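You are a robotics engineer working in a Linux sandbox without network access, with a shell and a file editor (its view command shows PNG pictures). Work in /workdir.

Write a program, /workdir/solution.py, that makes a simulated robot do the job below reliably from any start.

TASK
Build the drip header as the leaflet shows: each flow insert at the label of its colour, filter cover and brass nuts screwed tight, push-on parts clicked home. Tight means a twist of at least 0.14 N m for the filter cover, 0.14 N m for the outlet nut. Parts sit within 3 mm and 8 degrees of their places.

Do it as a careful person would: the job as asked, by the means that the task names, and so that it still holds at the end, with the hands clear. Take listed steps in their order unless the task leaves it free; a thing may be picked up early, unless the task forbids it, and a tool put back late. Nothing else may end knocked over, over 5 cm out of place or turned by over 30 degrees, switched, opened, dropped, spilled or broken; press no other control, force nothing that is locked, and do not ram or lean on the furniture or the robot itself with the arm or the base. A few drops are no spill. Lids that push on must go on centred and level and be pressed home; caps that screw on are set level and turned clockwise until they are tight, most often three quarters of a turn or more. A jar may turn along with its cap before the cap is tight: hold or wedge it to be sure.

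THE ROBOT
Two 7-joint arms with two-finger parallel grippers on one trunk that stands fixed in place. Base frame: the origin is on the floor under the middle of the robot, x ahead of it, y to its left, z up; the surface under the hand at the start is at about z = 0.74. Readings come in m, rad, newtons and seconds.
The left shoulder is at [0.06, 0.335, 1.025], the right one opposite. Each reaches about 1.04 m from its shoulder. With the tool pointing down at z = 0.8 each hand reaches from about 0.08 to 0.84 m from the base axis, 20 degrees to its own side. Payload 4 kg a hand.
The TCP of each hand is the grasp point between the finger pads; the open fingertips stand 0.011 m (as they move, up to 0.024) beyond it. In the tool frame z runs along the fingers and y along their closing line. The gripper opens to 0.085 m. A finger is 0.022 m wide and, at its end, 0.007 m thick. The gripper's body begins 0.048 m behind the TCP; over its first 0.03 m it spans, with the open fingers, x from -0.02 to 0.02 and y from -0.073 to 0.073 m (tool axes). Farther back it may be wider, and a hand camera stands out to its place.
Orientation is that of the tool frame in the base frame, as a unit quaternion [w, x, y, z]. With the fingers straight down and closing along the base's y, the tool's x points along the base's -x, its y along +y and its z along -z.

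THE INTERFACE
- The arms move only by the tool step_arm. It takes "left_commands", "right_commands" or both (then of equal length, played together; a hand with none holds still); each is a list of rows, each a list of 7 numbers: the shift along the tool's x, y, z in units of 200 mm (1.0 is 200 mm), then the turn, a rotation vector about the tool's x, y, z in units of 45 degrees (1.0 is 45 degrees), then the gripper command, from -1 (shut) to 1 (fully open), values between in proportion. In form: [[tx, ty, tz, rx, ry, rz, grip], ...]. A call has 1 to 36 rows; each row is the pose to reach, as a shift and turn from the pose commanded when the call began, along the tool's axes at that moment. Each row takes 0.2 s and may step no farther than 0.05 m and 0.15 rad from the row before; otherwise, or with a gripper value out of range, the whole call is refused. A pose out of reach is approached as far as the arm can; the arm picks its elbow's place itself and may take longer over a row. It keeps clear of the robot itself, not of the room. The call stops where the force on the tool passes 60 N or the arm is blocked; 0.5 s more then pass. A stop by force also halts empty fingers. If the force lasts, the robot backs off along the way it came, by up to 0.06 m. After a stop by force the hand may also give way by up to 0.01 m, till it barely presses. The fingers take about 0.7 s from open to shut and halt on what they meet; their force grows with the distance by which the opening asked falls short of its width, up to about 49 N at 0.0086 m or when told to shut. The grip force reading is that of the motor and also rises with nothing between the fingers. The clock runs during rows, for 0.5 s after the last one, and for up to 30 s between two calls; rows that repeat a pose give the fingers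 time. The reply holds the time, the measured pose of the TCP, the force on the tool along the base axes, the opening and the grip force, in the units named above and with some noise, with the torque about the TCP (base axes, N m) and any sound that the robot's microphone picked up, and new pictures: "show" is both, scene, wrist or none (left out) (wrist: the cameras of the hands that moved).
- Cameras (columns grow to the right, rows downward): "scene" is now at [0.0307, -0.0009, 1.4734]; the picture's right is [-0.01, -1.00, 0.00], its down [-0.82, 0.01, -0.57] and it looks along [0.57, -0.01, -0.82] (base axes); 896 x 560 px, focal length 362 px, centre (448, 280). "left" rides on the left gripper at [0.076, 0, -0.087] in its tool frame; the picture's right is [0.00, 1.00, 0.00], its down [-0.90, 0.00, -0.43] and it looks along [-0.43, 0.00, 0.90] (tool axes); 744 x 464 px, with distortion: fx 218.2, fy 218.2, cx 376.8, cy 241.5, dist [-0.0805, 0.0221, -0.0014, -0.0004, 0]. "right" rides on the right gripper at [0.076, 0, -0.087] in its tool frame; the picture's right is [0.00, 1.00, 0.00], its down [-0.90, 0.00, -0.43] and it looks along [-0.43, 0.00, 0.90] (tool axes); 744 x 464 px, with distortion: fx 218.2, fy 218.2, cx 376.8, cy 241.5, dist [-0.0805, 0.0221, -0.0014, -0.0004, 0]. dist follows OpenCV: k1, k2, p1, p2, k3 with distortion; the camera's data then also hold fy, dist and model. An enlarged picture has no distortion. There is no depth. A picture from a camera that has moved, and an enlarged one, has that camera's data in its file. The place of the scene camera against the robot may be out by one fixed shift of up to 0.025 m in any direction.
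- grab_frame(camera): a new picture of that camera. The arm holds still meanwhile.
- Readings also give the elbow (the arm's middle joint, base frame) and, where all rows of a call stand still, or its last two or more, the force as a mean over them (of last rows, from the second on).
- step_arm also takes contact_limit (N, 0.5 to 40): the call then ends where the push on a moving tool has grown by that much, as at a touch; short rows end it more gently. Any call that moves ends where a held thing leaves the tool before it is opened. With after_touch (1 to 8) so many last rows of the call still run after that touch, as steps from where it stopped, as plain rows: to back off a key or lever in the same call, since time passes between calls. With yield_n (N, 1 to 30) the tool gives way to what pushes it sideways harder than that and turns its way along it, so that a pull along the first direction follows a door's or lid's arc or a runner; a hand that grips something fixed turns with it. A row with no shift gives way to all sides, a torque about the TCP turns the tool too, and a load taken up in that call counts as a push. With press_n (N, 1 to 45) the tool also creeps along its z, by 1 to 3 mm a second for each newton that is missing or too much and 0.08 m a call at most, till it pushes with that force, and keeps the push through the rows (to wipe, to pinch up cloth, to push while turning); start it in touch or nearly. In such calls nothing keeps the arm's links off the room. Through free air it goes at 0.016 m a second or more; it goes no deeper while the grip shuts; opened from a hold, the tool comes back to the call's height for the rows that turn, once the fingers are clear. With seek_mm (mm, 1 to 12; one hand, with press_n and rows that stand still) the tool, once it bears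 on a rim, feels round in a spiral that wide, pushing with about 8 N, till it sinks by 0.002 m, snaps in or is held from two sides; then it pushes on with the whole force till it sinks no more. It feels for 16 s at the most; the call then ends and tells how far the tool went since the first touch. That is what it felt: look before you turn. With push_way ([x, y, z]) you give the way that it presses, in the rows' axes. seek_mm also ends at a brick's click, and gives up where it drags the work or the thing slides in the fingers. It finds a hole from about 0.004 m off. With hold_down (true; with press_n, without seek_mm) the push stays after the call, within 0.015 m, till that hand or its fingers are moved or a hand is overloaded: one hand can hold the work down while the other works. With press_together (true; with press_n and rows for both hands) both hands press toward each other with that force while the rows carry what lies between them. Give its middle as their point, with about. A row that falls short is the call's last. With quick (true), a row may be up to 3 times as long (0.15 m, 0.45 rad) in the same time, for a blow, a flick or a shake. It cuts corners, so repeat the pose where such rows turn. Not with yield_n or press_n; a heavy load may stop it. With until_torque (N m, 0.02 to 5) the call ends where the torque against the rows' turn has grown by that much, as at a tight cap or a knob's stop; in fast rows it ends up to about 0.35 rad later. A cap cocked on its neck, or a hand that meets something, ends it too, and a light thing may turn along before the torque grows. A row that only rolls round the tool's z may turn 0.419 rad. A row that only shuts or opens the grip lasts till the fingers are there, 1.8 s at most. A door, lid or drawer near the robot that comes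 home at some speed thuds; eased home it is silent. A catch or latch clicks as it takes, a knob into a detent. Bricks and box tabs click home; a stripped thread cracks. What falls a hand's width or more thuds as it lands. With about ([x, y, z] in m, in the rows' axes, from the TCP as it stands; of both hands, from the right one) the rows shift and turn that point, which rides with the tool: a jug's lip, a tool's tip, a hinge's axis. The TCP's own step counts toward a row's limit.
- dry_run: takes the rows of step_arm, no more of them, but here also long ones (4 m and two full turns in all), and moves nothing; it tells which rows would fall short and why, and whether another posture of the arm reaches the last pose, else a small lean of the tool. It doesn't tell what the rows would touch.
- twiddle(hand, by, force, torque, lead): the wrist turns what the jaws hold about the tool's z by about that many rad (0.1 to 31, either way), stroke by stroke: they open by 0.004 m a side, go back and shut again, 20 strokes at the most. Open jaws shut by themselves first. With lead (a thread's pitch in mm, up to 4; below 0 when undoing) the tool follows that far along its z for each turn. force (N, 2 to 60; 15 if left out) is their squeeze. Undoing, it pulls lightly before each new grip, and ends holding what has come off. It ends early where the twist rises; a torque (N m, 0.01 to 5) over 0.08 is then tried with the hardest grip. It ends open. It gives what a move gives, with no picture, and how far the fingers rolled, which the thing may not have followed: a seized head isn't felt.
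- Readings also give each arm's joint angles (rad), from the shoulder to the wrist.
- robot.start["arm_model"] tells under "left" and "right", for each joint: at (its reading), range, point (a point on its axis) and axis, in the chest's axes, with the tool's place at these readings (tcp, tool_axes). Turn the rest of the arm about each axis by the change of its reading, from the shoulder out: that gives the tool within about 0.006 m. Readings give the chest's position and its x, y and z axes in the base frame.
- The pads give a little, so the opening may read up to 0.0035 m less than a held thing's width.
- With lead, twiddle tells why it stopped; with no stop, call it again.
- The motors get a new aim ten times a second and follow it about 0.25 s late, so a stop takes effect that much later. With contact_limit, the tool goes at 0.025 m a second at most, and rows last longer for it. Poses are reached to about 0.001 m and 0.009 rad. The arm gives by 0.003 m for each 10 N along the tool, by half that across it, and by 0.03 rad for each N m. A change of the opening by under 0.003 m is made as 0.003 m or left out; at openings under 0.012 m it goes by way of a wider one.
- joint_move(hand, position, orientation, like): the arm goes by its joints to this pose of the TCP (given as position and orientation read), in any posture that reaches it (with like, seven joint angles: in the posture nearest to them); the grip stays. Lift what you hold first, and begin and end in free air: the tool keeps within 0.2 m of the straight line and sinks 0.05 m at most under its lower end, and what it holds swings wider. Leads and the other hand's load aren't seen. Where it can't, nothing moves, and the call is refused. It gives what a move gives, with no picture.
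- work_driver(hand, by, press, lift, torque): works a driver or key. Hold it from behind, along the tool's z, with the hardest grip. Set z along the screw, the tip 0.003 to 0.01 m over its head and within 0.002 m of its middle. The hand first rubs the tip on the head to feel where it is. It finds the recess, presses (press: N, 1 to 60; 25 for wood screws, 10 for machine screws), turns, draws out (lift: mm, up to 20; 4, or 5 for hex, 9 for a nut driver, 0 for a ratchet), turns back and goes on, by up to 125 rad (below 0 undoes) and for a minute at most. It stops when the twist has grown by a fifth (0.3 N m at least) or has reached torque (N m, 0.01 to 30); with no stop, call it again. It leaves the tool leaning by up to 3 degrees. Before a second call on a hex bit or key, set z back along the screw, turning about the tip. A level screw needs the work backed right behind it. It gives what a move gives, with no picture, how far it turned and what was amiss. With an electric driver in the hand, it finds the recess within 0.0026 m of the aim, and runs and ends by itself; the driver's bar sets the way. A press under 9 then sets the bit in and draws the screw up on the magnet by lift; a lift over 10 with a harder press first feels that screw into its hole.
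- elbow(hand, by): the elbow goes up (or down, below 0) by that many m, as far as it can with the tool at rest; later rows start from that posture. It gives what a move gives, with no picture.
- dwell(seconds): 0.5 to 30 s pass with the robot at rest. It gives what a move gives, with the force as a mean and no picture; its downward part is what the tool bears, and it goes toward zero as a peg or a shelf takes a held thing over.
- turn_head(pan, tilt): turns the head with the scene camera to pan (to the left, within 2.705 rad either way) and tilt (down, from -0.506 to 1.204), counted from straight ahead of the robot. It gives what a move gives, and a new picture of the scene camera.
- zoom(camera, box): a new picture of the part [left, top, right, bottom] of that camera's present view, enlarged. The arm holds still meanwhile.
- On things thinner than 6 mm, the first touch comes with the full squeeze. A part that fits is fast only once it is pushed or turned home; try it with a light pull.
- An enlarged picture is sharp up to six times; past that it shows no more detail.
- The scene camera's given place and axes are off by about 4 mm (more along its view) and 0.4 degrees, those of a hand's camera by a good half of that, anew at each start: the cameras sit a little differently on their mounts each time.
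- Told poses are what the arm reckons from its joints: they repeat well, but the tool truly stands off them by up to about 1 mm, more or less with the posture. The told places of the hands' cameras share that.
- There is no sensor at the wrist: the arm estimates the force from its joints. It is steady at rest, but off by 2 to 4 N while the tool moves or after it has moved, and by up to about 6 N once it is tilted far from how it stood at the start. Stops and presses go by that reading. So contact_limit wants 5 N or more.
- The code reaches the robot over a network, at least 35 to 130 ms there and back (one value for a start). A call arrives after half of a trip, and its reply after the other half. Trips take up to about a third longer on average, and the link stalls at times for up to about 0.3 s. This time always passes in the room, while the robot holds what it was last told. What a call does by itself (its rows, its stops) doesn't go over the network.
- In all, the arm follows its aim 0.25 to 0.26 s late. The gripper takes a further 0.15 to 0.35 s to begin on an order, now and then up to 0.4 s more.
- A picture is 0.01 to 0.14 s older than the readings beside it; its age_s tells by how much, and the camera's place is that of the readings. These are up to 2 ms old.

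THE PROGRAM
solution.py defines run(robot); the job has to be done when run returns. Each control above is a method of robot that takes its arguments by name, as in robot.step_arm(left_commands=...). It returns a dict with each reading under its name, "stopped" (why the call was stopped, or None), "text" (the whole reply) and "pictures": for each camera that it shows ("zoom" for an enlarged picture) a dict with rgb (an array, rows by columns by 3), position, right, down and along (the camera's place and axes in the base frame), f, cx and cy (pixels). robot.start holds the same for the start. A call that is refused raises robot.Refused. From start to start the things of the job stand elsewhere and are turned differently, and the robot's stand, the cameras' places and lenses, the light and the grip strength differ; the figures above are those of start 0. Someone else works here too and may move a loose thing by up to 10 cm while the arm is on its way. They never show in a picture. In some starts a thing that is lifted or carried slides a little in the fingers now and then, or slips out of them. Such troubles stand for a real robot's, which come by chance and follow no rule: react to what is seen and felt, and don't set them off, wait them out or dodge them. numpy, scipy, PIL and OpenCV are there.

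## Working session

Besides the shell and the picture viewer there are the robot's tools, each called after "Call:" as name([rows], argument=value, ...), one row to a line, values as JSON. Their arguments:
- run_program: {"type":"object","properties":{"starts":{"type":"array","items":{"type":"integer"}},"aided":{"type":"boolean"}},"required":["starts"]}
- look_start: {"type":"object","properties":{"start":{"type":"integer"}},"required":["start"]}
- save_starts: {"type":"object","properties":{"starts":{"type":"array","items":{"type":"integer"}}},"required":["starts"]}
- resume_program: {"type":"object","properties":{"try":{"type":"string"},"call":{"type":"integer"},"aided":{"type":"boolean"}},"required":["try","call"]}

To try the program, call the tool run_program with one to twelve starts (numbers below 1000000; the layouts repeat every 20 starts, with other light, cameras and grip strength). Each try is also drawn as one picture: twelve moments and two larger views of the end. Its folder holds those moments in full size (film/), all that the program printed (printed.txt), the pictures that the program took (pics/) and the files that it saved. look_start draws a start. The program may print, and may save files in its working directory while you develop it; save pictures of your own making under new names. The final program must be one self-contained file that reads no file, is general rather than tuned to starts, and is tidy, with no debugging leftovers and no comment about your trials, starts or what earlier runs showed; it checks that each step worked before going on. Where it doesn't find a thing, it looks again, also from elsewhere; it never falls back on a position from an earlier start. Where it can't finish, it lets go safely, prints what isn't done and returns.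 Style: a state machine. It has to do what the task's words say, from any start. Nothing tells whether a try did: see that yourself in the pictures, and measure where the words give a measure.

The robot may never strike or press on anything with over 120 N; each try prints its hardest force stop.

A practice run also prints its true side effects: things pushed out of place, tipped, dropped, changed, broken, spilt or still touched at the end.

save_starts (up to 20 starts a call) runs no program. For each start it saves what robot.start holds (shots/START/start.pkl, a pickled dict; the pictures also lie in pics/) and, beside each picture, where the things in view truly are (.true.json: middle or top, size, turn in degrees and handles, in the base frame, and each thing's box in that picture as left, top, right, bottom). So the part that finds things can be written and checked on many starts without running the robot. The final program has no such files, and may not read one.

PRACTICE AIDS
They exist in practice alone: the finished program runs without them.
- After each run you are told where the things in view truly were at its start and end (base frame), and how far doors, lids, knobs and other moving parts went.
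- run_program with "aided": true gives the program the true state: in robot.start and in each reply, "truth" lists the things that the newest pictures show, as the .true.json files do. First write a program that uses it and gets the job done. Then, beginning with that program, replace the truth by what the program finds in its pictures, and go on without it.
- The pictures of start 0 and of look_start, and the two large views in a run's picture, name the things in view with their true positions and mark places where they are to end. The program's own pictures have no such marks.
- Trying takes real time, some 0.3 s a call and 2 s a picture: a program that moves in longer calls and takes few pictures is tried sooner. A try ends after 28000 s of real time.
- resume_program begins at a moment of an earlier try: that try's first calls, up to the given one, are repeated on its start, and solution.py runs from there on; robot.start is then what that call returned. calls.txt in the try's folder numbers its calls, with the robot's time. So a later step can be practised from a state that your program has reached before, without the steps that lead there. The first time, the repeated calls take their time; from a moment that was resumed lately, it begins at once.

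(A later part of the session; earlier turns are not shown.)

View /workdir/dev/m0.png

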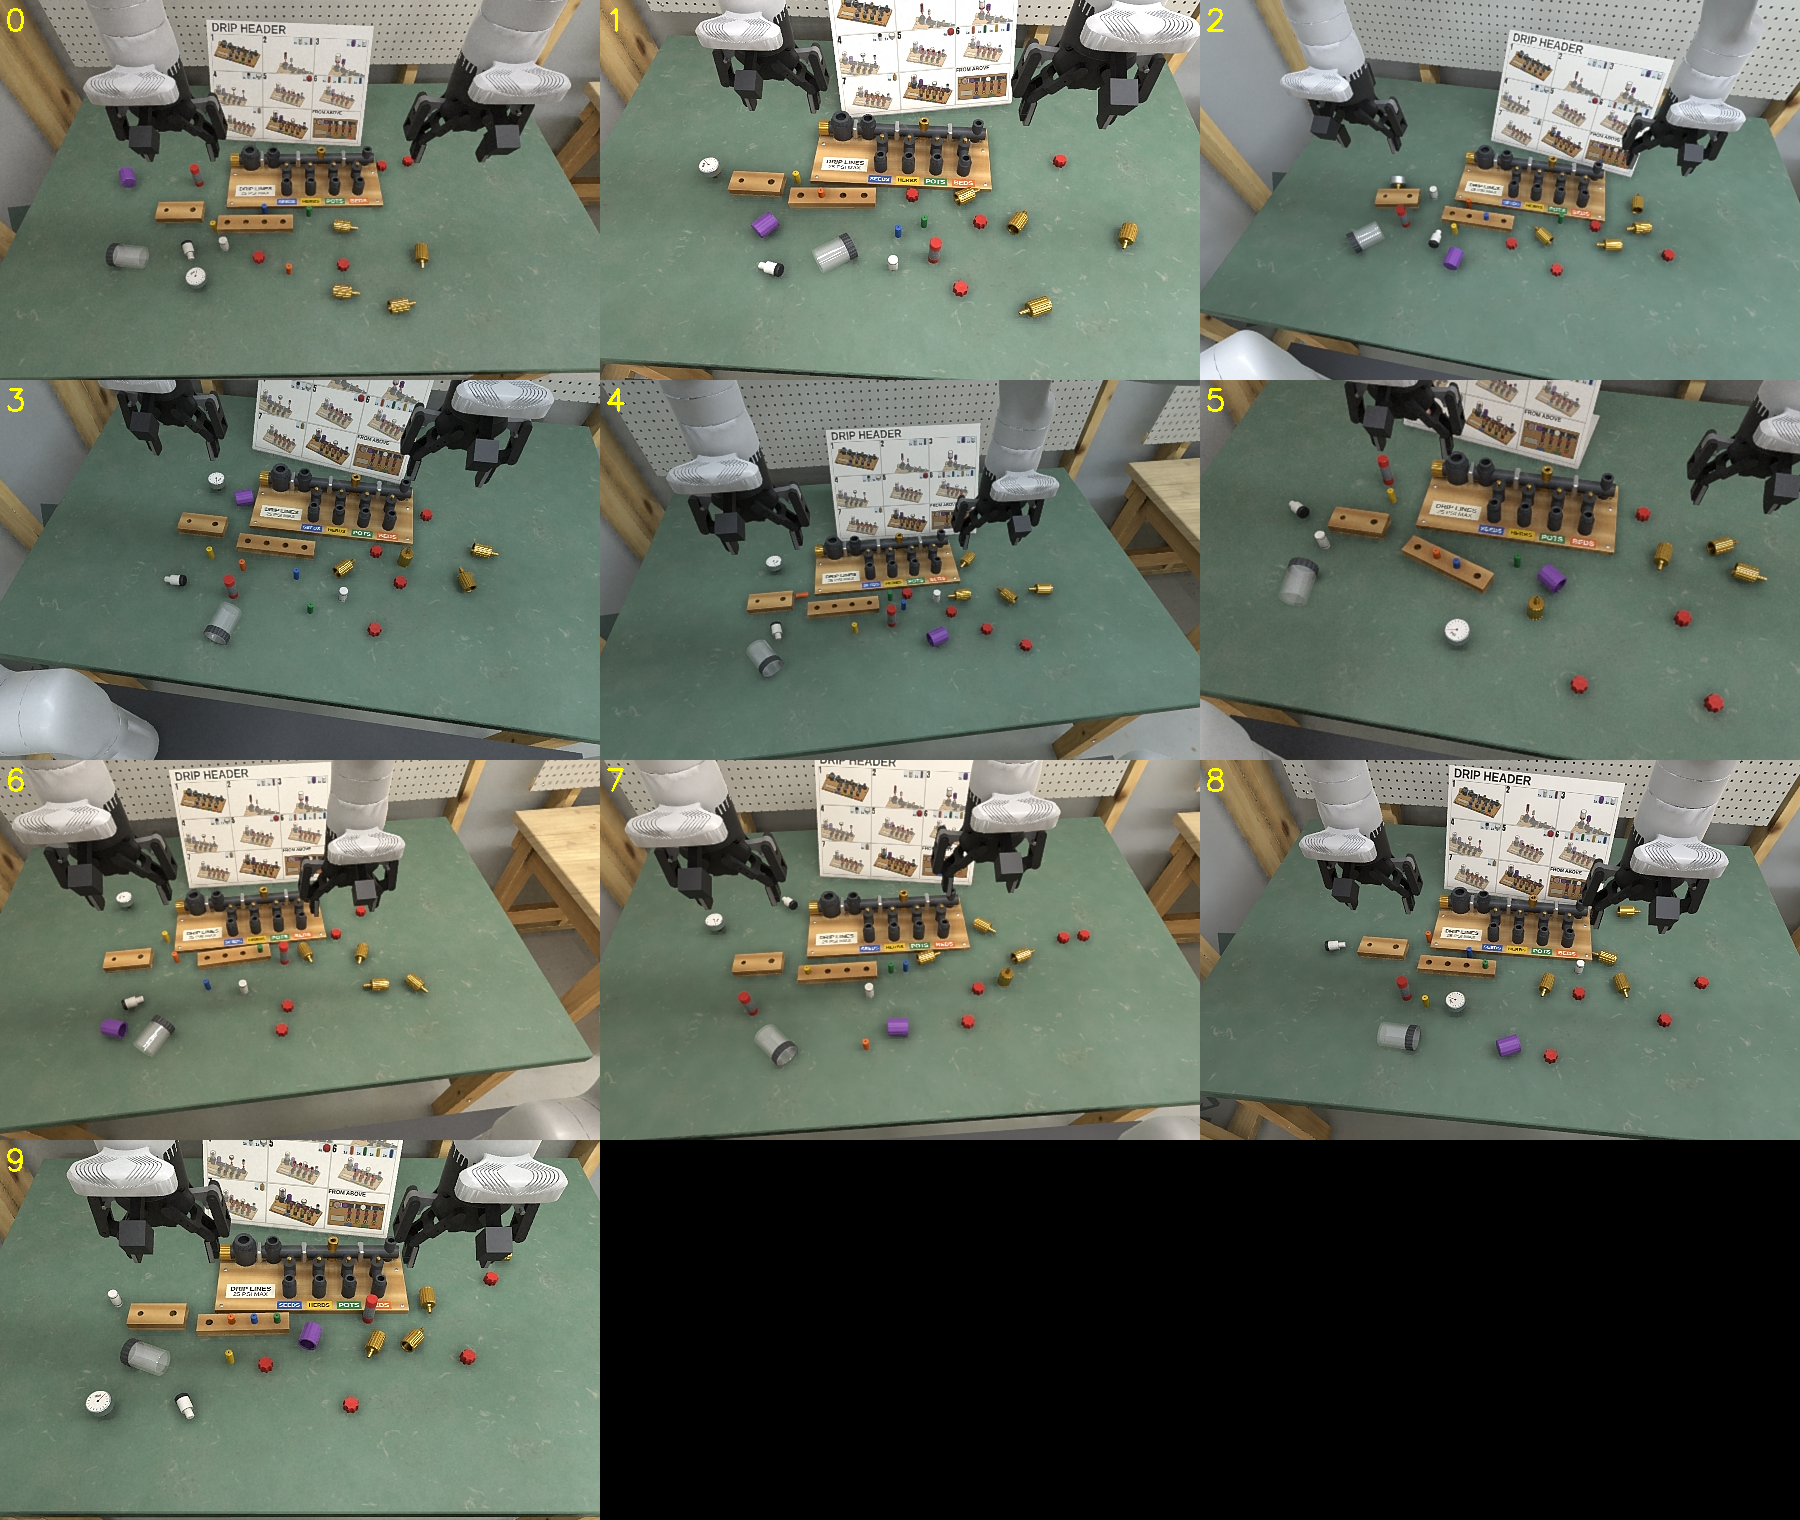

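View /workdir/dev/m1.png

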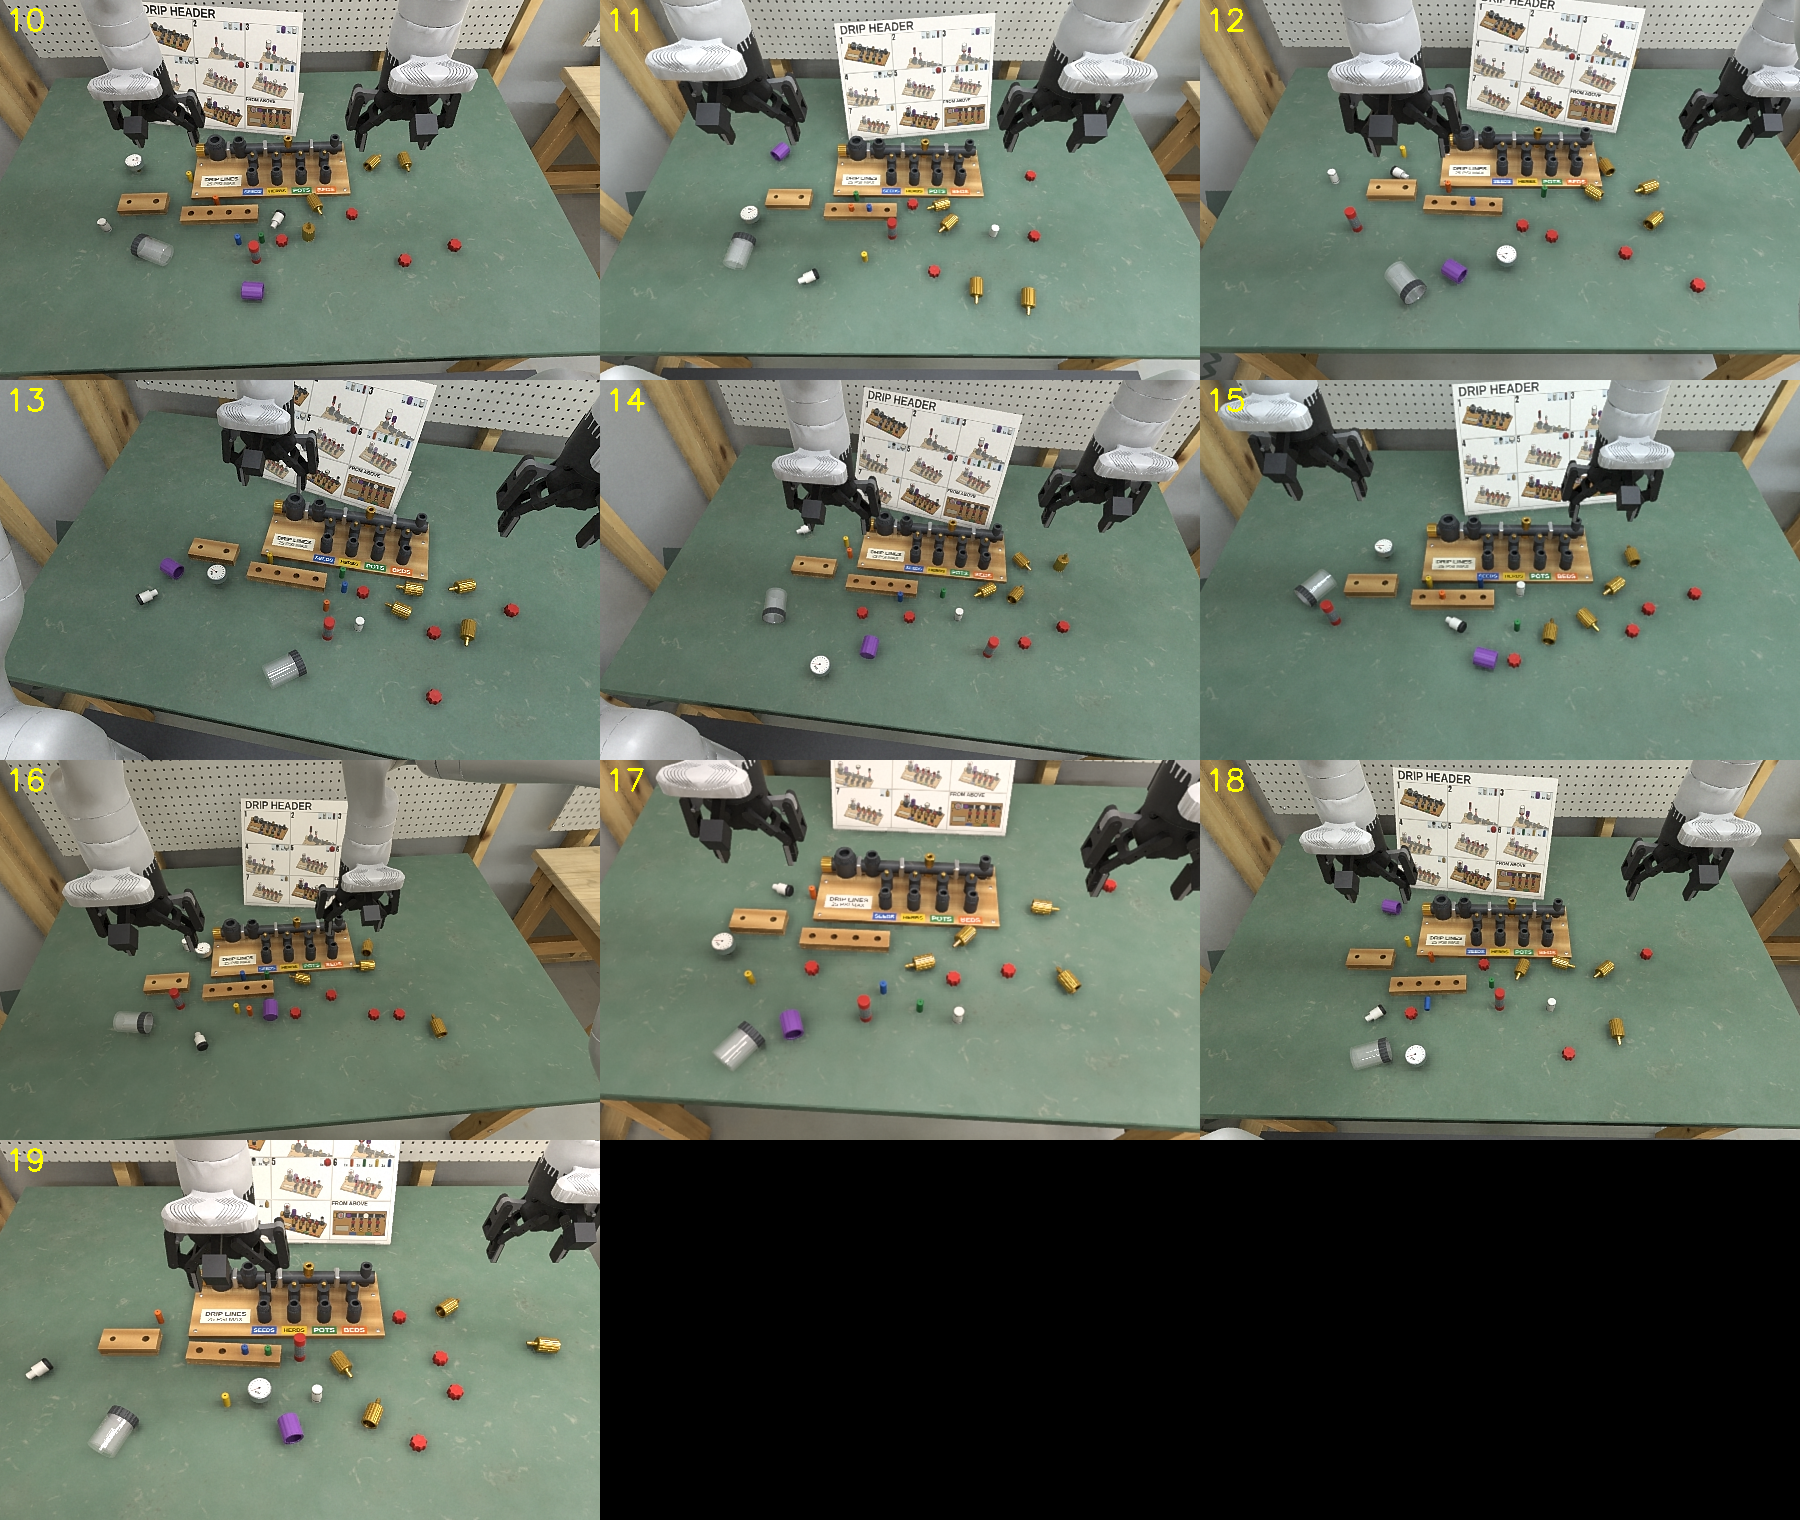

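```bash
cd /workdir && cat > dev/t2.py <<'E'
import pickle,numpy as np
np.set_printoptions(precision=4,suppress=True,linewidth=200)
for s in range(20):
    d=pickle.load(open(f'shots/{s}/start.pkl','rb'))
    p=d['pictures']
    sc=p['scene'];l=p['left'];r=p['right']
    print(s,sc['position'],sc['f'],d['head pan, tilt'],'L',d['left_position'],l['f'],l['cx'],l['cy'],'R',d['right_position'],r['f'],d['chest position'])
    if s==0: print({k:v for k,v in d.items() if k not in('pictures','arm_model','text')}); print({k:v for k,v in l.items() if k!='rgb'})
from scipy.spatial.transform import Rotation as Ro
for s in range(0,20,3):
    d=pickle.load(open(f'shots/{s}/start.pkl','rb'))
    for h in('left','right'):
        q=d[h+'_orientation'];R=Ro.from_quat([*q[1:],q[0]]).as_matrix();c=d['pictures'][h]
        print(s,h,R.T@(c['position']-np.array(d[h+'_position'])),R.T@c['along'],R.T@c['right'],d[h+'_joint angles'])
E
python3 dev/t2.py
cat > solution.py <<'E'
import numpy as np, pickle, os, time, sys
from scipy.spatial.transform import Rotation as Ro
np.set_printoptions(precision=4,suppress=True,linewidth=200)
def pose(r,h):
    q=r[h+'_orientation']
    return np.array(r[h+'_position']),Ro.from_quat([*q[1:],q[0]]).as_matrix()
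S={}
def go(robot,h,p,R,g=1,**kw):
    p0,R0=pose(S['r'],h)
    d=R0.T@(np.array(p)-p0); w=Ro.from_matrix(R0.T@R).as_rotvec()
    n=int(max(np.linalg.norm(d)/0.045,np.linalg.norm(w)/0.14))+1
    rows=[[*(d*i/n/0.2),*(w*i/n/(np.pi/4)),g] for i in range(1,n+1)]
    t=time.time()
    S['r']=r=robot.step_arm(**{h+'_commands':rows},**kw)
    p1,R1=pose(r,h)
    print(h,n,'t',r['t'],'err mm',(p1-p)*1000,'rot',Ro.from_matrix(R1@R.T).as_rotvec(),r[h+'_force'],r[h+'_joint angles'],r['stopped'],round(time.time()-t,2))
    return r
def down(yaw): return Ro.from_euler('z',yaw,degrees=True).as_matrix()@np.diag([-1,1,-1.])
def zoom_at(robot,h,P,k):
    p,R=pose(S['r'],h)
    c=R.T@(np.array(P)-p)-[0.076,0,-0.087]
    x=c[1];y=c@[-0.902,0,-0.431];z=c@[-0.431,0,0.902]
    u=376.8+218.2*x/z;v=241.5+218.2*y/z
    t=time.time()
    r=robot.zoom(camera=h,box=[int(u-372/k),int(v-232/k),int(u+372/k),int(v+232/k)])
    print(r['text'],{k:v for k,v in r['pictures']['zoom'].items() if k!='rgb'},r['pictures']['zoom']['rgb'].shape,time.time()-t)
def run(robot):
    print(os.getcwd(),os.listdir('.'),os.path.exists('/workdir/dev'),os.cpu_count())
    S['r']=robot.start
    go(robot,'right',[0.35,-0.45,1.1],down(0))
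    r=go(robot,'left',[0.62,0.08,0.93],down(0))
    print(r['text'])
    go(robot,'left',[0.62,0.08,0.93],down(0))
    go(robot,'left',[0.62,0.08,0.93],down(0),show='both')
    zoom_at(robot,'left',[0.66,0.08,0.79],2.2)
    go(robot,'left',[0.62,0.08,0.93],down(-90),show='both')
    zoom_at(robot,'left',[0.66,0.08,0.79],2.2)
    print(robot.dry_run(left_commands=[[0,0,0,0,0,1,1],[0,-2,0,0,0,1,1]]))
    go(robot,'left',[0.62,0.08,0.93],down(0),g=-1,show='both')
    go(robot,'left',[0.35,0.45,1.1],down(0),g=-1)
    r=go(robot,'right',[0.62,-0.08,0.93],down(0),show='both')
    zoom_at(robot,'right',[0.66,-0.08,0.79],2.2)
E
```

```text
0 [ 0.0307 -0.0009  1.4734] 361.6 [-0.01, 0.965] L [0.427, 0.1708, 1.0914] 218.2 376.8 241.5 R [0.4066, -0.2141, 1.1044] 218.2 [0.0, 0.0, 1.0248]
{'stopped': None, 't': 0.0, 'left_position': [0.427, 0.1708, 1.0914], 'left_orientation': [0.0, 0.0, 1.0, 0.0], 'left_force': [0.0, 0.0, 0.0], 'left_torque': [0.0, 0.0, 0.0], 'left_gripper_width': 0.0853, 'left_grip_force': 0.1, 'left_joint angles': [-0.007, 0.251, -0.546, 1.459, 0.131, 1.464, 2.602], 'left_elbow': [0.1622, 0.337, 1.433], 'right_position': [0.4066, -0.2141, 1.1044], 'right_orientation': [0.002, 0.0, 1.0, 0.001], 'right_force': [0.0, 0.0, 0.0], 'right_torque': [0.0, 0.0, 0.0], 'right_gripper_width': 0.0853, 'right_grip_force': 0.2, 'right_joint angles': [-0.614, 0.344, -1.299, 1.511, 0.333, 1.532, 2.463], 'right_elbow': [0.165, -0.4171, 1.423], 'chest position': [0.0, 0.0, 1.0248], 'chest axes': [[1.0, -0.0004, 0.0], [0.0004, 1.0, 0.0], [0.0, 0.0, 1.0]], 'head pan, tilt': [-0.01, 0.965]}
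{'position': array([0.3515, 0.1704, 1.179 ]), 'right': array([0.0013, 1.    , 0.0001]), 'down': array([ 0.9024, -0.0011,  0.431 ]), 'along': array([ 0.431 , -0.0005, -0.9024]), 'f': 218.2, 'cx': 376.8, 'cy': 241.5, 'fy': 218.2, 'dist': array([-0.0805,  0.0221, -0.0014, -0.0004,  0.    ]), 'model': 'radial', 'age_s': 0.027}
1 [0.0275 0.0051 1.4702] 417.1 [0.061, 1.004] L [0.5042, 0.2023, 1.0381] 218.2 376.8 241.5 R [0.425, -0.1752, 1.1075] 218.2 [0.0002, 0.0001, 1.0248]
2 [0.0302 0.0157 1.4744] 349.1 [0.18, 0.955] L [0.4474, 0.3089, 1.0522] 218.2 376.8 241.5 R [0.5083, -0.1918, 1.0271] 218.2 [0.0, -0.0001, 1.0249]
3 [0.0217 0.0106 1.4654] 379.9 [0.136, 1.063] L [0.4714, 0.2701, 1.0558] 218.2 376.8 241.5 R [0.4419, -0.1264, 1.0832] 218.2 [-0.0001, 0.0001, 1.0249]
4 [ 0.0335 -0.0102  1.4773] 350.3 [-0.113, 0.922] L [0.4423, 0.1259, 1.1074] 218.2 376.8 241.5 R [0.4849, -0.2463, 1.0337] 218.2 [0.0001, 0.0, 1.025]
5 [0.0245 0.0145 1.4685] 463.6 [0.18, 1.025] L [0.5004, 0.2129, 1.025] 218.2 376.8 241.5 R [0.4956, -0.223, 1.0028] 218.2 [0.0, 0.0001, 1.0249]
6 [ 0.0295 -0.0105  1.4728] 363.7 [-0.122, 0.972] L [0.4281, 0.1683, 1.1091] 218.2 376.8 241.5 R [0.4363, -0.1446, 1.0477] 218.2 [-0.0001, -0.0, 1.025]
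7 [ 0.029  -0.0054  1.4718] 384.7 [-0.065, 0.984] L [0.42, 0.1876, 1.0959] 218.2 376.8 241.5 R [0.4332, -0.1538, 1.0845] 218.2 [-0.0001, -0.0, 1.0249]
8 [0.0314 0.008  1.4745] 389.1 [0.091, 0.953] L [0.4871, 0.2407, 1.0272] 218.2 376.8 241.5 R [0.4369, -0.1425, 1.077] 218.2 [0.0, 0.0, 1.0248]
9 [0.0256 0.0009 1.4683] 444.9 [0.01, 1.026] L [0.4314, 0.1598, 1.0626] 218.2 376.8 241.5 R [0.4247, -0.1765, 1.0607] 218.2 [0.0002, -0.0001, 1.0245]
10 [ 0.0291 -0.0031  1.4719] 367.8 [-0.037, 0.984] L [0.5082, 0.194, 1.0117] 218.2 376.8 241.5 R [0.4267, -0.1723, 1.0731] 218.2 [-0.0002, -0.0001, 1.0246]
11 [0.0281 0.0007 1.4708] 344.2 [0.007, 0.997] L [0.4119, 0.2047, 1.113] 218.2 376.8 241.5 R [0.4123, -0.2034, 1.1012] 218.2 [0.0, -0.0, 1.0249]
12 [0.034  0.0001 1.4771] 406.0 [0.002, 0.923] L [0.4466, 0.1088, 1.0909] 218.2 376.8 241.5 R [0.5421, -0.3775, 1.0194] 218.2 [0.0001, 0.0001, 1.0249]
13 [0.0251 0.0158 1.4693] 382.5 [0.192, 1.014] L [0.5175, 0.1648, 1.0332] 218.2 376.8 241.5 R [0.4097, -0.2093, 1.11] 218.2 [-0.0002, 0.0001, 1.0248]
14 [0.0287 0.0103 1.472 ] 347.9 [0.12, 0.983] L [0.4346, 0.1503, 1.0492] 218.2 376.8 241.5 R [0.4843, -0.2453, 1.0537] 218.2 [0.0, 0.0001, 1.0247]
15 [ 0.0315 -0.0004  1.4743] 401.0 [-0.003, 0.956] L [0.4827, 0.2485, 1.0843] 218.2 376.8 241.5 R [0.5168, -0.1698, 1.0142] 218.2 [-0.0002, -0.0, 1.0249]
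16 [ 0.0343 -0.0068  1.4778] 349.4 [-0.075, 0.916] L [0.4284, 0.1674, 1.0858] 218.2 376.8 241.5 R [0.5207, -0.1559, 1.0096] 218.2 [0.0001, -0.0001, 1.0246]
17 [0.0269 0.0051 1.4697] 446.0 [0.063, 1.009] L [0.4922, 0.2303, 1.0488] 218.2 376.8 241.5 R [0.3966, -0.2335, 1.111] 218.2 [-0.0001, 0.0001, 1.0246]
18 [0.0286 0.0011 1.4713] 360.1 [0.014, 0.99] L [0.4948, 0.2246, 1.0317] 218.2 376.8 241.5 R [0.4831, -0.2493, 1.057] 218.2 [-0.0001, 0.0001, 1.0249]
19 [ 0.0307 -0.0001  1.4734] 454.4 [-0.002, 0.965] L [0.4504, 0.0925, 1.0327] 218.2 376.8 241.5 R [0.5352, -0.327, 1.0041] 218.2 [-0.0002, 0.0002, 1.025]
0 left [ 0.0755 -0.0004 -0.0876] [-0.431  -0.0005  0.9024] [-0.0013  1.     -0.0001] [-0.007, 0.251, -0.546, 1.459, 0.131, 1.464, 2.602]
0 right [ 0.0748  0.0003 -0.0872] [-0.429  -0.0006  0.9032] [-0.0005  1.      0.0005] [-0.614, 0.344, -1.299, 1.511, 0.333, 1.532, 2.463]
3 left [ 0.075   0.0006 -0.0878] [-0.431   0.0008  0.9024] [ 0.0009  1.     -0.0004] [-0.22, 0.3, -0.49, 1.51, 0.141, 1.368, 2.861]
3 right [ 0.0765  0.0011 -0.0868] [-0.4304 -0.001   0.9026] [0.0006 1.     0.0014] [0.122, 0.337, -0.531, 1.377, 0.169, 1.471, 2.496]
6 left [ 0.0763  0.0003 -0.0877] [-0.4311  0.0009  0.9023] [-0.0003  1.     -0.0012] [0.009, 0.251, -0.539, 1.401, 0.129, 1.522, 2.602]
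6 right [ 0.0769 -0.0006 -0.0871] [-0.4316  0.0016  0.9021] [-0.0002  1.     -0.0019] [-0.024, 0.346, -0.675, 1.513, 0.218, 1.358, 2.473]
9 left [ 0.0754 -0.0004 -0.0876] [-0.4291  0.0005  0.9033] [-0.0006  1.     -0.0009] [-0.084, 0.312, -0.7, 1.51, 0.202, 1.395, 2.513]
9 right [ 0.0746  0.0007 -0.0871] [-0.4291  0.0008  0.9033] [ 0.001   1.     -0.0003] [-0.197, 0.3, -0.796, 1.552, 0.216, 1.381, 2.524]
12 left [ 0.0762  0.0001 -0.0877] [-0.4313  0.0002  0.9022] [-0.0017  1.     -0.001 ] [0.257, 0.347, -0.389, 1.318, 0.129, 1.503, 2.508]
12 right [ 0.0759 -0.001  -0.0869] [-0.4302 -0.0007  0.9027] [-0.0016  1.      0.0001] [0.449, 0.545, 0.925, 1.4, -0.433, 1.408, -2.667]
15 left [ 0.0756  0.0008 -0.0875] [-0.4296  0.0005  0.9031] [0.0012 1.     0.0001] [-0.436, 0.436, -0.983, 1.375, 0.36, 1.517, 2.623]
15 right [ 0.0777  0.0006 -0.0867] [-0.4296  0.0004  0.9031] [ 0.0007  1.     -0.0002] [-0.103, 0.548, -0.744, 1.372, 0.37, 1.361, 2.499]
18 left [ 0.075  -0.0002 -0.0874] [-0.4298  0.0013  0.9029] [ 0.0009  1.     -0.001 ] [-0.459, 0.628, -1.23, 1.452, 0.59, 1.471, 2.375]
18 right [ 0.075   0.0005 -0.0869] [-0.4289  0.0022  0.9034] [ 0.0026  1.     -0.0011] [-0.496, 0.499, -1.101, 1.447, 0.443, 1.463, 2.539]
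```

Call:
run_program(starts=[0])

```text
start 0: the program ran to its end; ended at 19 s after 12 calls; force stops 0; side effects: none; picture: runs/003_start0/film.png
truly, at the start (base frame, m): filter screen middle [0.664, 0.255, 0.773], turned -122.0 degrees; pressure cartridge middle [0.47, 0.168, 0.758], turned 96.0 degrees; blue flow insert middle [0.568, 0.079, 0.756], turned 79.0 degrees; yellow flow insert middle [0.519, 0.197, 0.756], turned -106.0 degrees; green flow insert middle [0.559, -0.029, 0.756], turned -41.0 degrees; orange flow insert middle [0.404, 0.02, 0.756], turned 162.0 degrees; filter cover middle [0.438, 0.377, 0.763], turned -8.0 degrees; cartridge cap middle [0.675, 0.44, 0.757], turned -65.0 degrees; pressure gauge middle [0.379, 0.215, 0.76], turned 136.0 degrees; air vent middle [0.457, 0.248, 0.751], turned 131.0 degrees; valve handwheel middle [0.439, 0.088, 0.748], turned -2.0 degrees; valve handwheel middle [0.729, -0.304, 0.748], turned 3.0 degrees; valve handwheel middle [0.713, -0.231, 0.748], turned -169.0 degrees; valve handwheel middle [0.416, -0.101, 0.748], turned 69.0 degrees; outlet nut middle [0.515, -0.116, 0.754], turned -11.0 degrees; outlet nut middle [0.35, -0.102, 0.754], turned -9.0 degrees
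truly, at the end (base frame, m): filter screen middle [0.664, 0.255, 0.773], turned -122.0 degrees; pressure cartridge middle [0.47, 0.168, 0.758], turned 96.0 degrees; blue flow insert middle [0.568, 0.079, 0.756], turned 79.0 degrees; yellow flow insert middle [0.519, 0.197, 0.756], turned -106.0 degrees; green flow insert middle [0.559, -0.029, 0.756], turned -41.0 degrees; orange flow insert middle [0.404, 0.02, 0.756], turned 162.0 degrees; filter cover middle [0.438, 0.377, 0.763], turned -8.0 degrees; cartridge cap middle [0.675, 0.44, 0.757], turned -65.0 degrees; pressure gauge middle [0.379, 0.215, 0.76], turned 136.0 degrees; air vent middle [0.457, 0.248, 0.751], turned 131.0 degrees; valve handwheel middle [0.439, 0.088, 0.748], turned -2.0 degrees; valve handwheel middle [0.729, -0.304, 0.748], turned 3.0 degrees; valve handwheel middle [0.713, -0.231, 0.748], turned -169.0 degrees; valve handwheel middle [0.416, -0.101, 0.748], turned 69.0 degrees; outlet nut middle [0.515, -0.116, 0.754], turned -11.0 degrees; outlet nut middle [0.35, -0.102, 0.754], turned -9.0 degrees
width: 0.0853
right_grip_force: 0.0
right_joint angles: [-1.524, 0.583, -1.857, 1.653, 0.56, 1.66, 2.812]
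right_elbow: [0.057, -0.557, 1.379]
left joints allow a turn about the tool's z of: [0.698, -6.283]
chest position: [0.0, 0.0, 1.0248]
chest axes: [[1.0, 0.0, 0.0], [0.0, 1.0, 0.0], [0.0, 0.0, 1.0]]
head pan, tilt: [-0.01, 0.965]
left 1 t 5.9 err mm [-0.6 -0.8 -1.5] rot [0. 0. 0.] [-0.5, -0.2, -0.9] [0.234, 0.864, -0.454, 0.977, 0.349, 1.365, 2.527] None 0.61
left 1 t 6.8 err mm [0.  0.1 0. ] rot [ 0.     0.    -0.002] [-0.1, -0.5, -0.4] [0.232, 0.864, -0.454, 0.974, 0.347, 1.368, 2.531] None 1.52
2.06 times; it has an f, cx and cy of its own {'position': array([0.5442, 0.0804, 1.0175]), 'right': array([0.0016, 1.    , 0.0004]), 'down': array([ 0.9024, -0.0015,  0.4308]), 'along': array([ 0.4308, -0.0003, -0.9024]), 'f': 450.4, 'cx': 373.3, 'cy': 218.7, 'age_s': 0.046} (462, 744, 3) 0.680612325668335
left 12 t 9.8 err mm [0.6 1.4 0. ] rot [-0.0043  0.0014  0.6328] [0.3, -0.3, 0.3] [0.017, 1.321, -1.791, 0.96, 1.482, 1.887, 3.058] None 2.68
2.05 times; it has an f, cx and cy of its own {'position': array([0.5762, 0.1426, 1.0171]), 'right': array([ 0.8066,  0.5912, -0.004 ]), 'down': array([ 0.5342, -0.726 ,  0.4331]), 'along': array([ 0.2531, -0.3514, -0.9014]), 'f': 446.5, 'cx': 309.0, 'cy': 245.2, 'age_s': 0.035} (462, 744, 3) 0.5258605480194092
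{'stopped': None, 'text': 'left hand would fall short: row 1, 2 (row 1: joint 7 at its end (1 is at the shoulder); short by 0.0 m and 0.785 rad; another posture of the arm reaches the last pose)', 'left hand would fall short': 'row 1, 2 (row 1: joint 7 at its end (1 is at the shoulder); short by 0.0 m and 0.785 rad; another posture of the arm reaches the last pose)', 'pictures': {}}
left 7 t 12.0 err mm [ 0.3 -0.3  0.5] rot [0.006 0.    0.002] [0.2, 0.5, 0.0] [0.016, 1.234, -1.587, 0.949, 1.304, 1.782, 2.147] None 4.28
left 11 t 15.6 err mm [ 2.1  0.2 -0.2] rot [ 0.     0.002 -0.002] [-0.8, 0.3, -0.3] [-1.367, 0.801, -2.039, 1.653, 0.726, 1.841, 2.543] None 2.12
right 11 t 19.1 err mm [ 1.2 -1.5  2.1] rot [0.002 0.002 0.002] [0.0, 0.9, -1.3] [0.058, 1.012, -1.03, 0.953, 0.813, 1.52, 2.309] None 2.98
2.06 times; it has an f, cx and cy of its own {'position': array([ 0.5463, -0.0814,  1.0192]), 'right': array([-0.0002,  1.    ,  0.0023]), 'down': array([ 0.9034, -0.0008,  0.4288]), 'along': array([ 0.4288,  0.0021, -0.9034]), 'f': 450.4, 'cx': 371.0, 'cy': 220.8, 'age_s': 0.018} (462, 744, 3) 0.4549403190612793
```

```bash
cd /workdir; head -c 1800 runs/003_start0/printed.txt; ls runs/003_start0/pics | grep png
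```

```text
/workdir/runs/003_start0 ['.link', 'solution.py', 'printed.txt', 'pics'] True 2
right 6 t 1.8 err mm [-0.4 -0.1  0.7] rot [ 0.004 -0.004  0.002] [-0.4, 0.7, -0.4] [-1.534, 0.586, -1.866, 1.655, 0.559, 1.656, 2.813] None 0.76
left 6 t 4.3 err mm [0.5 0.3 1.6] rot [ 0.    -0.002  0.   ] [-0.6, 0.8, -1.6] [0.232, 0.864, -0.454, 0.969, 0.347, 1.374, 2.531] None 1.03
t: 4.3
left_position: [0.6205, 0.0803, 0.9316]
left_orientation: [0.001, 0.0, 1.0, 0.0]
left_force: [-0.6, 0.8, -1.6]
left_torque: [-0.17, -0.18, -0.04]
left_gripper_width: 0.0853
left_grip_force: 0.0
left_joint angles: [0.232, 0.864, -0.454, 0.969, 0.347, 1.374, 2.531]
left_elbow: [0.3708, 0.263, 1.2998]
right_position: [0.3506, -0.45, 1.1001]
right_orientation: [-0.001, -0.001, 1.0, 0.0]
right_force: [0.1, 1.5, -1.4]
right_torque: [0.0, 0.23, 0.12]
right_gripper_width: 0.0853
right_grip_force: 0.0
right_joint angles: [-1.524, 0.583, -1.857, 1.653, 0.56, 1.66, 2.812]
right_elbow: [0.057, -0.557, 1.379]
left joints allow a turn about the tool's z of: [0.698, -6.283]
chest position: [0.0, 0.0, 1.0248]
chest axes: [[1.0, 0.0, 0.0], [0.0, 1.0, 0.0], [0.0, 0.0, 1.0]]
head pan, tilt: [-0.01, 0.965]
left 1 t 5.9 err mm [-0.6 -0.8 -1.5] rot [0. 0. 0.] [-0.5, -0.2, -0.9] [0.234, 0.864, -0.454, 0.977, 0.349, 1.365, 2.527] None 0.61
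left 1 t 6.8 err mm [0.  0.1 0. ] rot [ 0.     0.    -0.002] [-0.1, -0.5, -0.4] [0.232, 0.864, -0.454, 0.974, 0.347, 1.368, 2.531] None 1.52
2.06 times; it has an f, cx and cy of its own {'position': array([0.5442, 0.0804, 1.0175]), 'right': array([0.0016, 1.    , 0.0004]), 'down': array([ 0.9024, -0.0015,  0.4308]), 'along': array([ 0.4308, -0.0003, -0.9024]), 'f': 450.4, 'cx': 373.3, 'cy': 218.7, 'age_s': 0.046} (462, 744, 3) 0.680612325668335
left 12 t 9.8 err mm [0.6 1.4 0. ] rot [-0.0043 000_left.png
000_right.png
000_scene.png
005_left.png
005_scene.png
006_zoom.png
007_left.png
007_scene.png
008_zoom.png
010_left.png
010_scene.png
012_right.png
012_scene.png
013_zoom.png
```

View /workdir/runs/003_start0/pics/005_left.png

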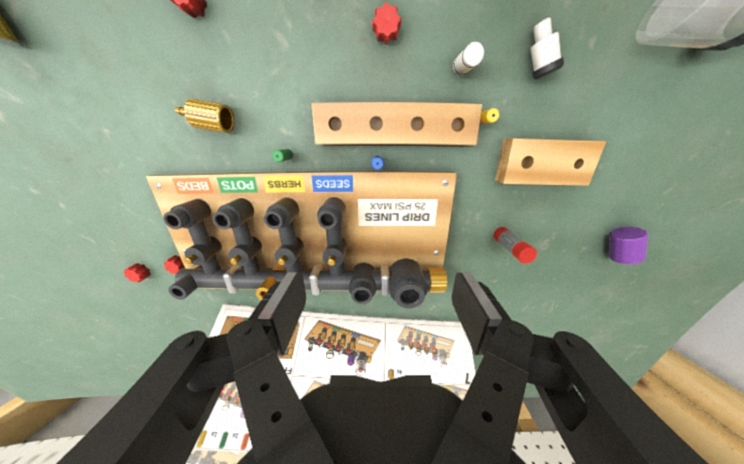

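View /workdir/runs/003_start0/pics/006_zoom.png

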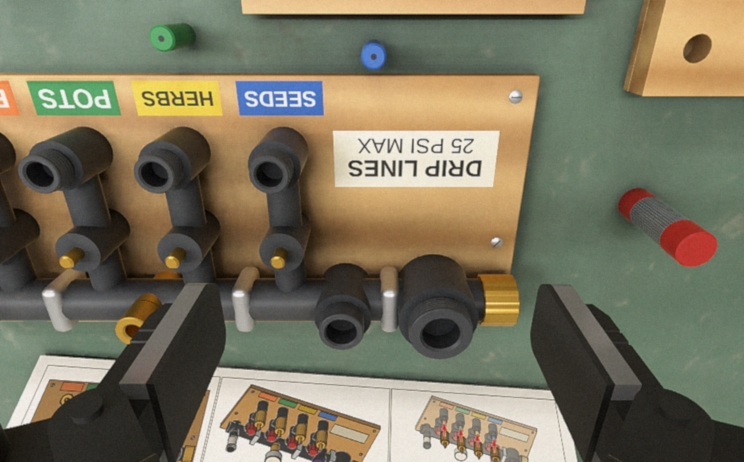

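View /workdir/runs/003_start0/pics/010_left.png

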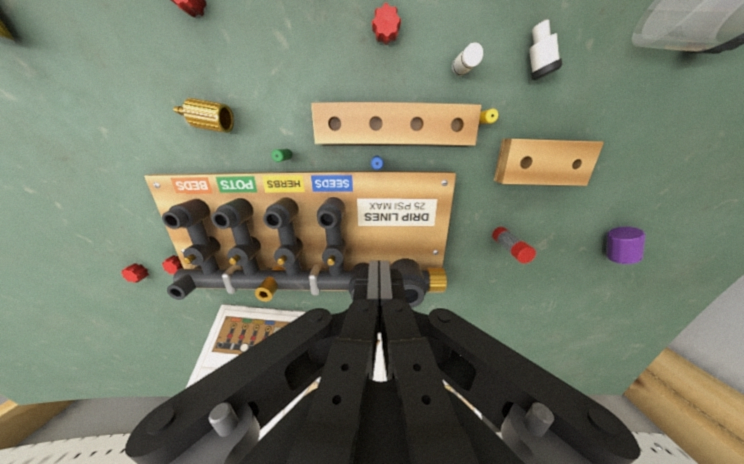

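View /workdir/runs/003_start0/pics/007_scene.png

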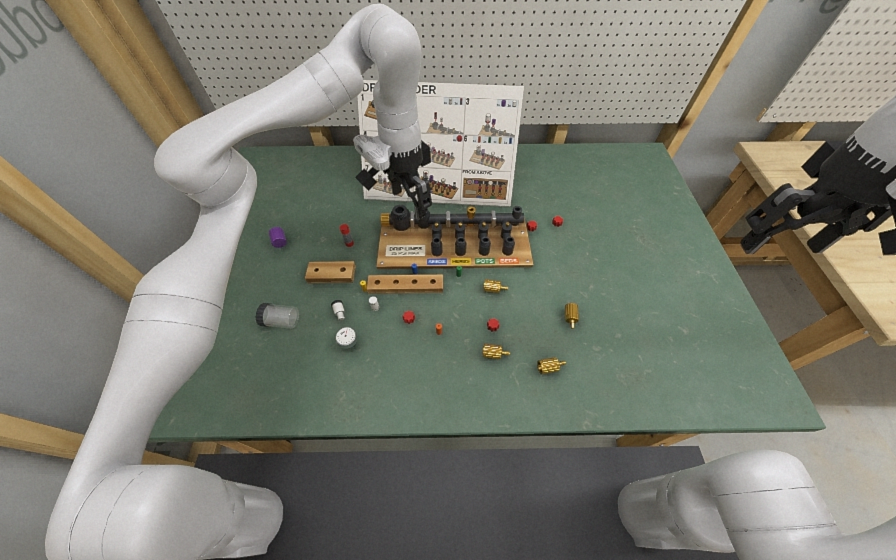

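```bash
cd /workdir && cat > dev/lib0.py <<'E'
import numpy as np, pickle, os, time, sys
from scipy.spatial.transform import Rotation as Ro
np.set_printoptions(precision=4,suppress=True,linewidth=200)
def ori(yaw,tilt=0):
    # tilt>0: the tool leans so that camera side goes up
    return Ro.from_euler('z',yaw,degrees=True).as_matrix()@np.diag([-1,1,-1.])@Ro.from_euler('y',tilt,degrees=True).as_matrix()
class Rig:
    def __init__(s,robot):
        s.robot=robot; s.r=robot.start; s.g={h:min(1,robot.start[h+'_gripper_width']/0.085*2-1) for h in('left','right')}; s.log=[]; s.yt={}
        for h in('left','right'):
            p,R=s.pose(h); y=R[:,1]; yaw=np.degrees(np.arctan2(-y[0],y[1]))
            if h=='left' and yaw<-45: yaw+=360
            if h=='right' and yaw>45: yaw-=360
            M=ori(yaw).T@R; s.yt[h]=np.array([yaw,np.degrees(np.arctan2(M[0,2],M[2,2]))])
    def pose(s,h):
        q=s.r[h+'_orientation']
        return np.array(s.r[h+'_position']),Ro.from_quat([*q[1:],q[0]]).as_matrix()
    def show(s,h,tag=''):
        r=s.r
        print(tag,h,'t',r['t'],'p',r[h+'_position'],'F',r[h+'_force'],'T',r[h+'_torque'],'w',r[h+'_gripper_width'],r[h+'_grip_force'],r['stopped'],{k:v for k,v in r.items() if not k.startswith(('left_','right_','chest','head','left j','right j')) and k not in('text','t','pictures','stopped','truth','arm_model')})
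    def go(s,h,p,yaw=None,tilt=None,w=None,step=0.045,hold=0,v=False,**kw):
        p0,R0=s.pose(h); y0=s.yt[h]; y1=np.array([y0[0] if yaw is None else yaw,y0[1] if tilt is None else tilt],float)
        if w is not None: s.g[h]=float(np.clip(w/0.085*2-1,-1,1))
        p=np.array(p,float)
        n=int(max(np.linalg.norm(p-p0)/step,np.radians(np.linalg.norm(y1-y0))/0.13))+1
        P=[(p0+(p-p0)*i/n,ori(*(y0+(y1-y0)*i/n))) for i in range(1,n+1)]+[(p,ori(*y1))]*hold
        while P:
            p0,R0=s.pose(h)
            rows=[[*(R0.T@(a-p0)/0.2),*(Ro.from_matrix(R0.T@B).as_rotvec()/(np.pi/4)),s.g[h]] for a,B in P[:20]] if len(P)>36 or np.abs(y1-y0).max()>150 else [[*(R0.T@(a-p0)/0.2),*(Ro.from_matrix(R0.T@B).as_rotvec()/(np.pi/4)),s.g[h]] for a,B in P]
            P=P[len(rows):]
            s.r=s.robot.step_arm(**{h+'_commands':rows},**kw)
            if s.r['stopped']: break
        s.yt[h]=y1
        p1,R1=s.pose(h)
        if v or s.r['stopped'] or np.linalg.norm(p1-p)>0.005: s.show(h,'go err %s'%((p1-p)*1000))
        return s.r
    def fine(s,h,p,yaw=None,tilt=None,**kw):
        s.go(h,p,yaw,tilt,**kw)
        for i in range(2):
            if np.linalg.norm(s.pose(h)[0]-p)<0.0003: break
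            s.go(h,p)
    def rows(s,h,rows,**kw):
        s.r=s.robot.step_arm(**{h+'_commands':rows},**kw); s.show(h,'rows'); return s.r
    def grip(s,h,w):
        s.g[h]=float(np.clip(w/0.085*2-1,-1,1))
        s.r=s.robot.step_arm(**{h+'_commands':[[0,0,0,0,0,0,s.g[h]]]}); s.show(h,'grip')
    def zoom(s,h,P,k,tag=''):
        p,R=s.pose(h)
        c=R.T@(np.array(P)-p)-[0.076,0,-0.087]
        x=c[1];y=c@[-0.902,0,-0.431];z=c@[-0.431,0,0.902]
        u=np.clip(376.8+218.2*x/z,372/k,744-372/k);v=np.clip(241.5+218.2*y/z,232/k,464-232/k)
        r=s.robot.zoom(camera=h,box=[int(u-372/k),int(v-232/k),int(u+372/k),int(v+232/k)])
        z=dict(r['pictures']['zoom']); z.update(hand=h,tcp=p,R=R,tag=tag,w=s.r[h+'_gripper_width'],q=s.r[h+'_joint angles'])
        s.log.append(z); return z
    def szoom(s,P,k,tag=''):
        c=s.robot.start['pictures'].get('scene') or s.__dict__.get('sc')
        if c is None: c=s.sc=s.robot.grab_frame(camera='scene')['pictures']['scene']
        d=np.array(P)-c['position'];z=d@c['along'];u=c['cx']+c['f']*(d@c['right'])/z;v=c['cy']+c['f']*(d@c['down'])/z
        r=s.robot.zoom(camera='scene',box=[int(u-448/k),int(v-280/k),int(u+448/k),int(v+280/k)])
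        z=dict(r['pictures']['zoom']); z.update(hand='scene',tag=tag); s.log.append(z); return z
    def look(s,h,P,d,yaw,tilt,k,tag='',off=0):
        # camera looks at P from distance d, P 'off' degrees above the picture's middle
        R=ori(yaw,tilt); a=np.radians(25.5-off)
        ray=R@[-np.sin(a),0,np.cos(a)]
        p=np.array(P)-ray*d-R@[0.076,0,-0.087]
        s.go(h,p,yaw,tilt,hold=2); return s.zoom(h,P,k,tag)
    def save(s): pickle.dump(s.log,open('log.pkl','wb'))
E
cat > solution.py <<'E'
import sys; sys.path.insert(0,'/workdir/dev')
from lib0 import *
def run(robot):
    g=Rig(robot)
    g.go('right',[0.35,-0.45,1.1],-20)
    h='left'
    for yaw,tilt in[(0,0),(0,-25),(45,0),(90,0),(90,-25),(135,0)]:
        for P in([0.68,0.11,0.79],[0.65,0.02,0.79]):
            g.look(h,P,0.20,yaw,tilt,2.6,f'hdr {yaw} {tilt}',off=12)
    g.go(h,[0.5,0.2,0.95],20,0)
    for name,P in[('screen',[0.664,0.255,0.773]),('cap',[0.675,0.44,0.757]),('cover',[0.438,0.377,0.763]),('vent',[0.457,0.248,0.751]),('gauge',[0.379,0.215,0.76]),('cart',[0.47,0.168,0.758]),('wheel',[0.439,0.088,0.748]),('ins',[0.404,0.02,0.756])]:
        for yaw,tilt in[(30,-15),(120,-35)]:
            g.look(h,P,0.21,yaw,tilt,4.5,name,off=8)
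    g.go(h,[0.35,0.45,1.1],20,0)
    h='right'
    for yaw,tilt in[(0,0),(0,-25),(-45,0),(-90,0),(-90,-25),(-135,0)]:
        for P in([0.68,-0.12,0.79],[0.65,-0.03,0.79]):
            g.look(h,P,0.20,yaw,tilt,2.6,f'hdr {yaw} {tilt}',off=12)
    for name,P in[('nut',[0.515,-0.116,0.754]),('nut',[0.35,-0.102,0.754])]:
        for yaw,tilt in[(-10,-15),(-100,-35),(-200,-15)]:
            g.look(h,P,0.21,yaw,tilt,4.5,name,off=8)
    g.go(h,[0.45,-0.2,0.9],-90,0)
    g.szoom([0.45,-0.2,0.98],3,'grip')
    g.go(h,[0.5,-0.1,0.9],-90,0)
    g.go('left',[0.25,0.15,0.97],45,-60)
    g.zoom('left',[0.5,-0.1,0.98],2,'grip')
    g.save()
E
cat > dev/sheet.py <<'E'
import sys,pickle,numpy as np,cv2
from PIL import Image
def sheet(ims,out,cols=3,w=600,labels=None):
    o=[]
    for i,im in enumerate(ims):
        im=cv2.resize(im,(w,int(w*0.625)),interpolation=cv2.INTER_AREA)
        cv2.putText(im,str(labels[i] if labels else i),(4,18),0,0.6,(255,255,0),2); o.append(im)
    while len(o)%cols:o.append(np.zeros_like(o[0]))
    Image.fromarray(np.vstack([np.hstack(o[i:i+cols]) for i in range(0,len(o),cols)])).save(out)
if __name__=='__main__':
    L=pickle.load(open(sys.argv[1]+'/log.pkl','rb'))
    idx=eval(sys.argv[2]) if len(sys.argv)>2 else range(len(L))
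    cols=int(sys.argv[3]) if len(sys.argv)>3 else 3
    w=int(sys.argv[4]) if len(sys.argv)>4 else 500
    sheet([L[i]['rgb'] for i in idx],'/workdir/dev/s.png',cols,w,[f"{i} {L[i]['tag']}" for i in idx])
E
```

```text
(no output)
```

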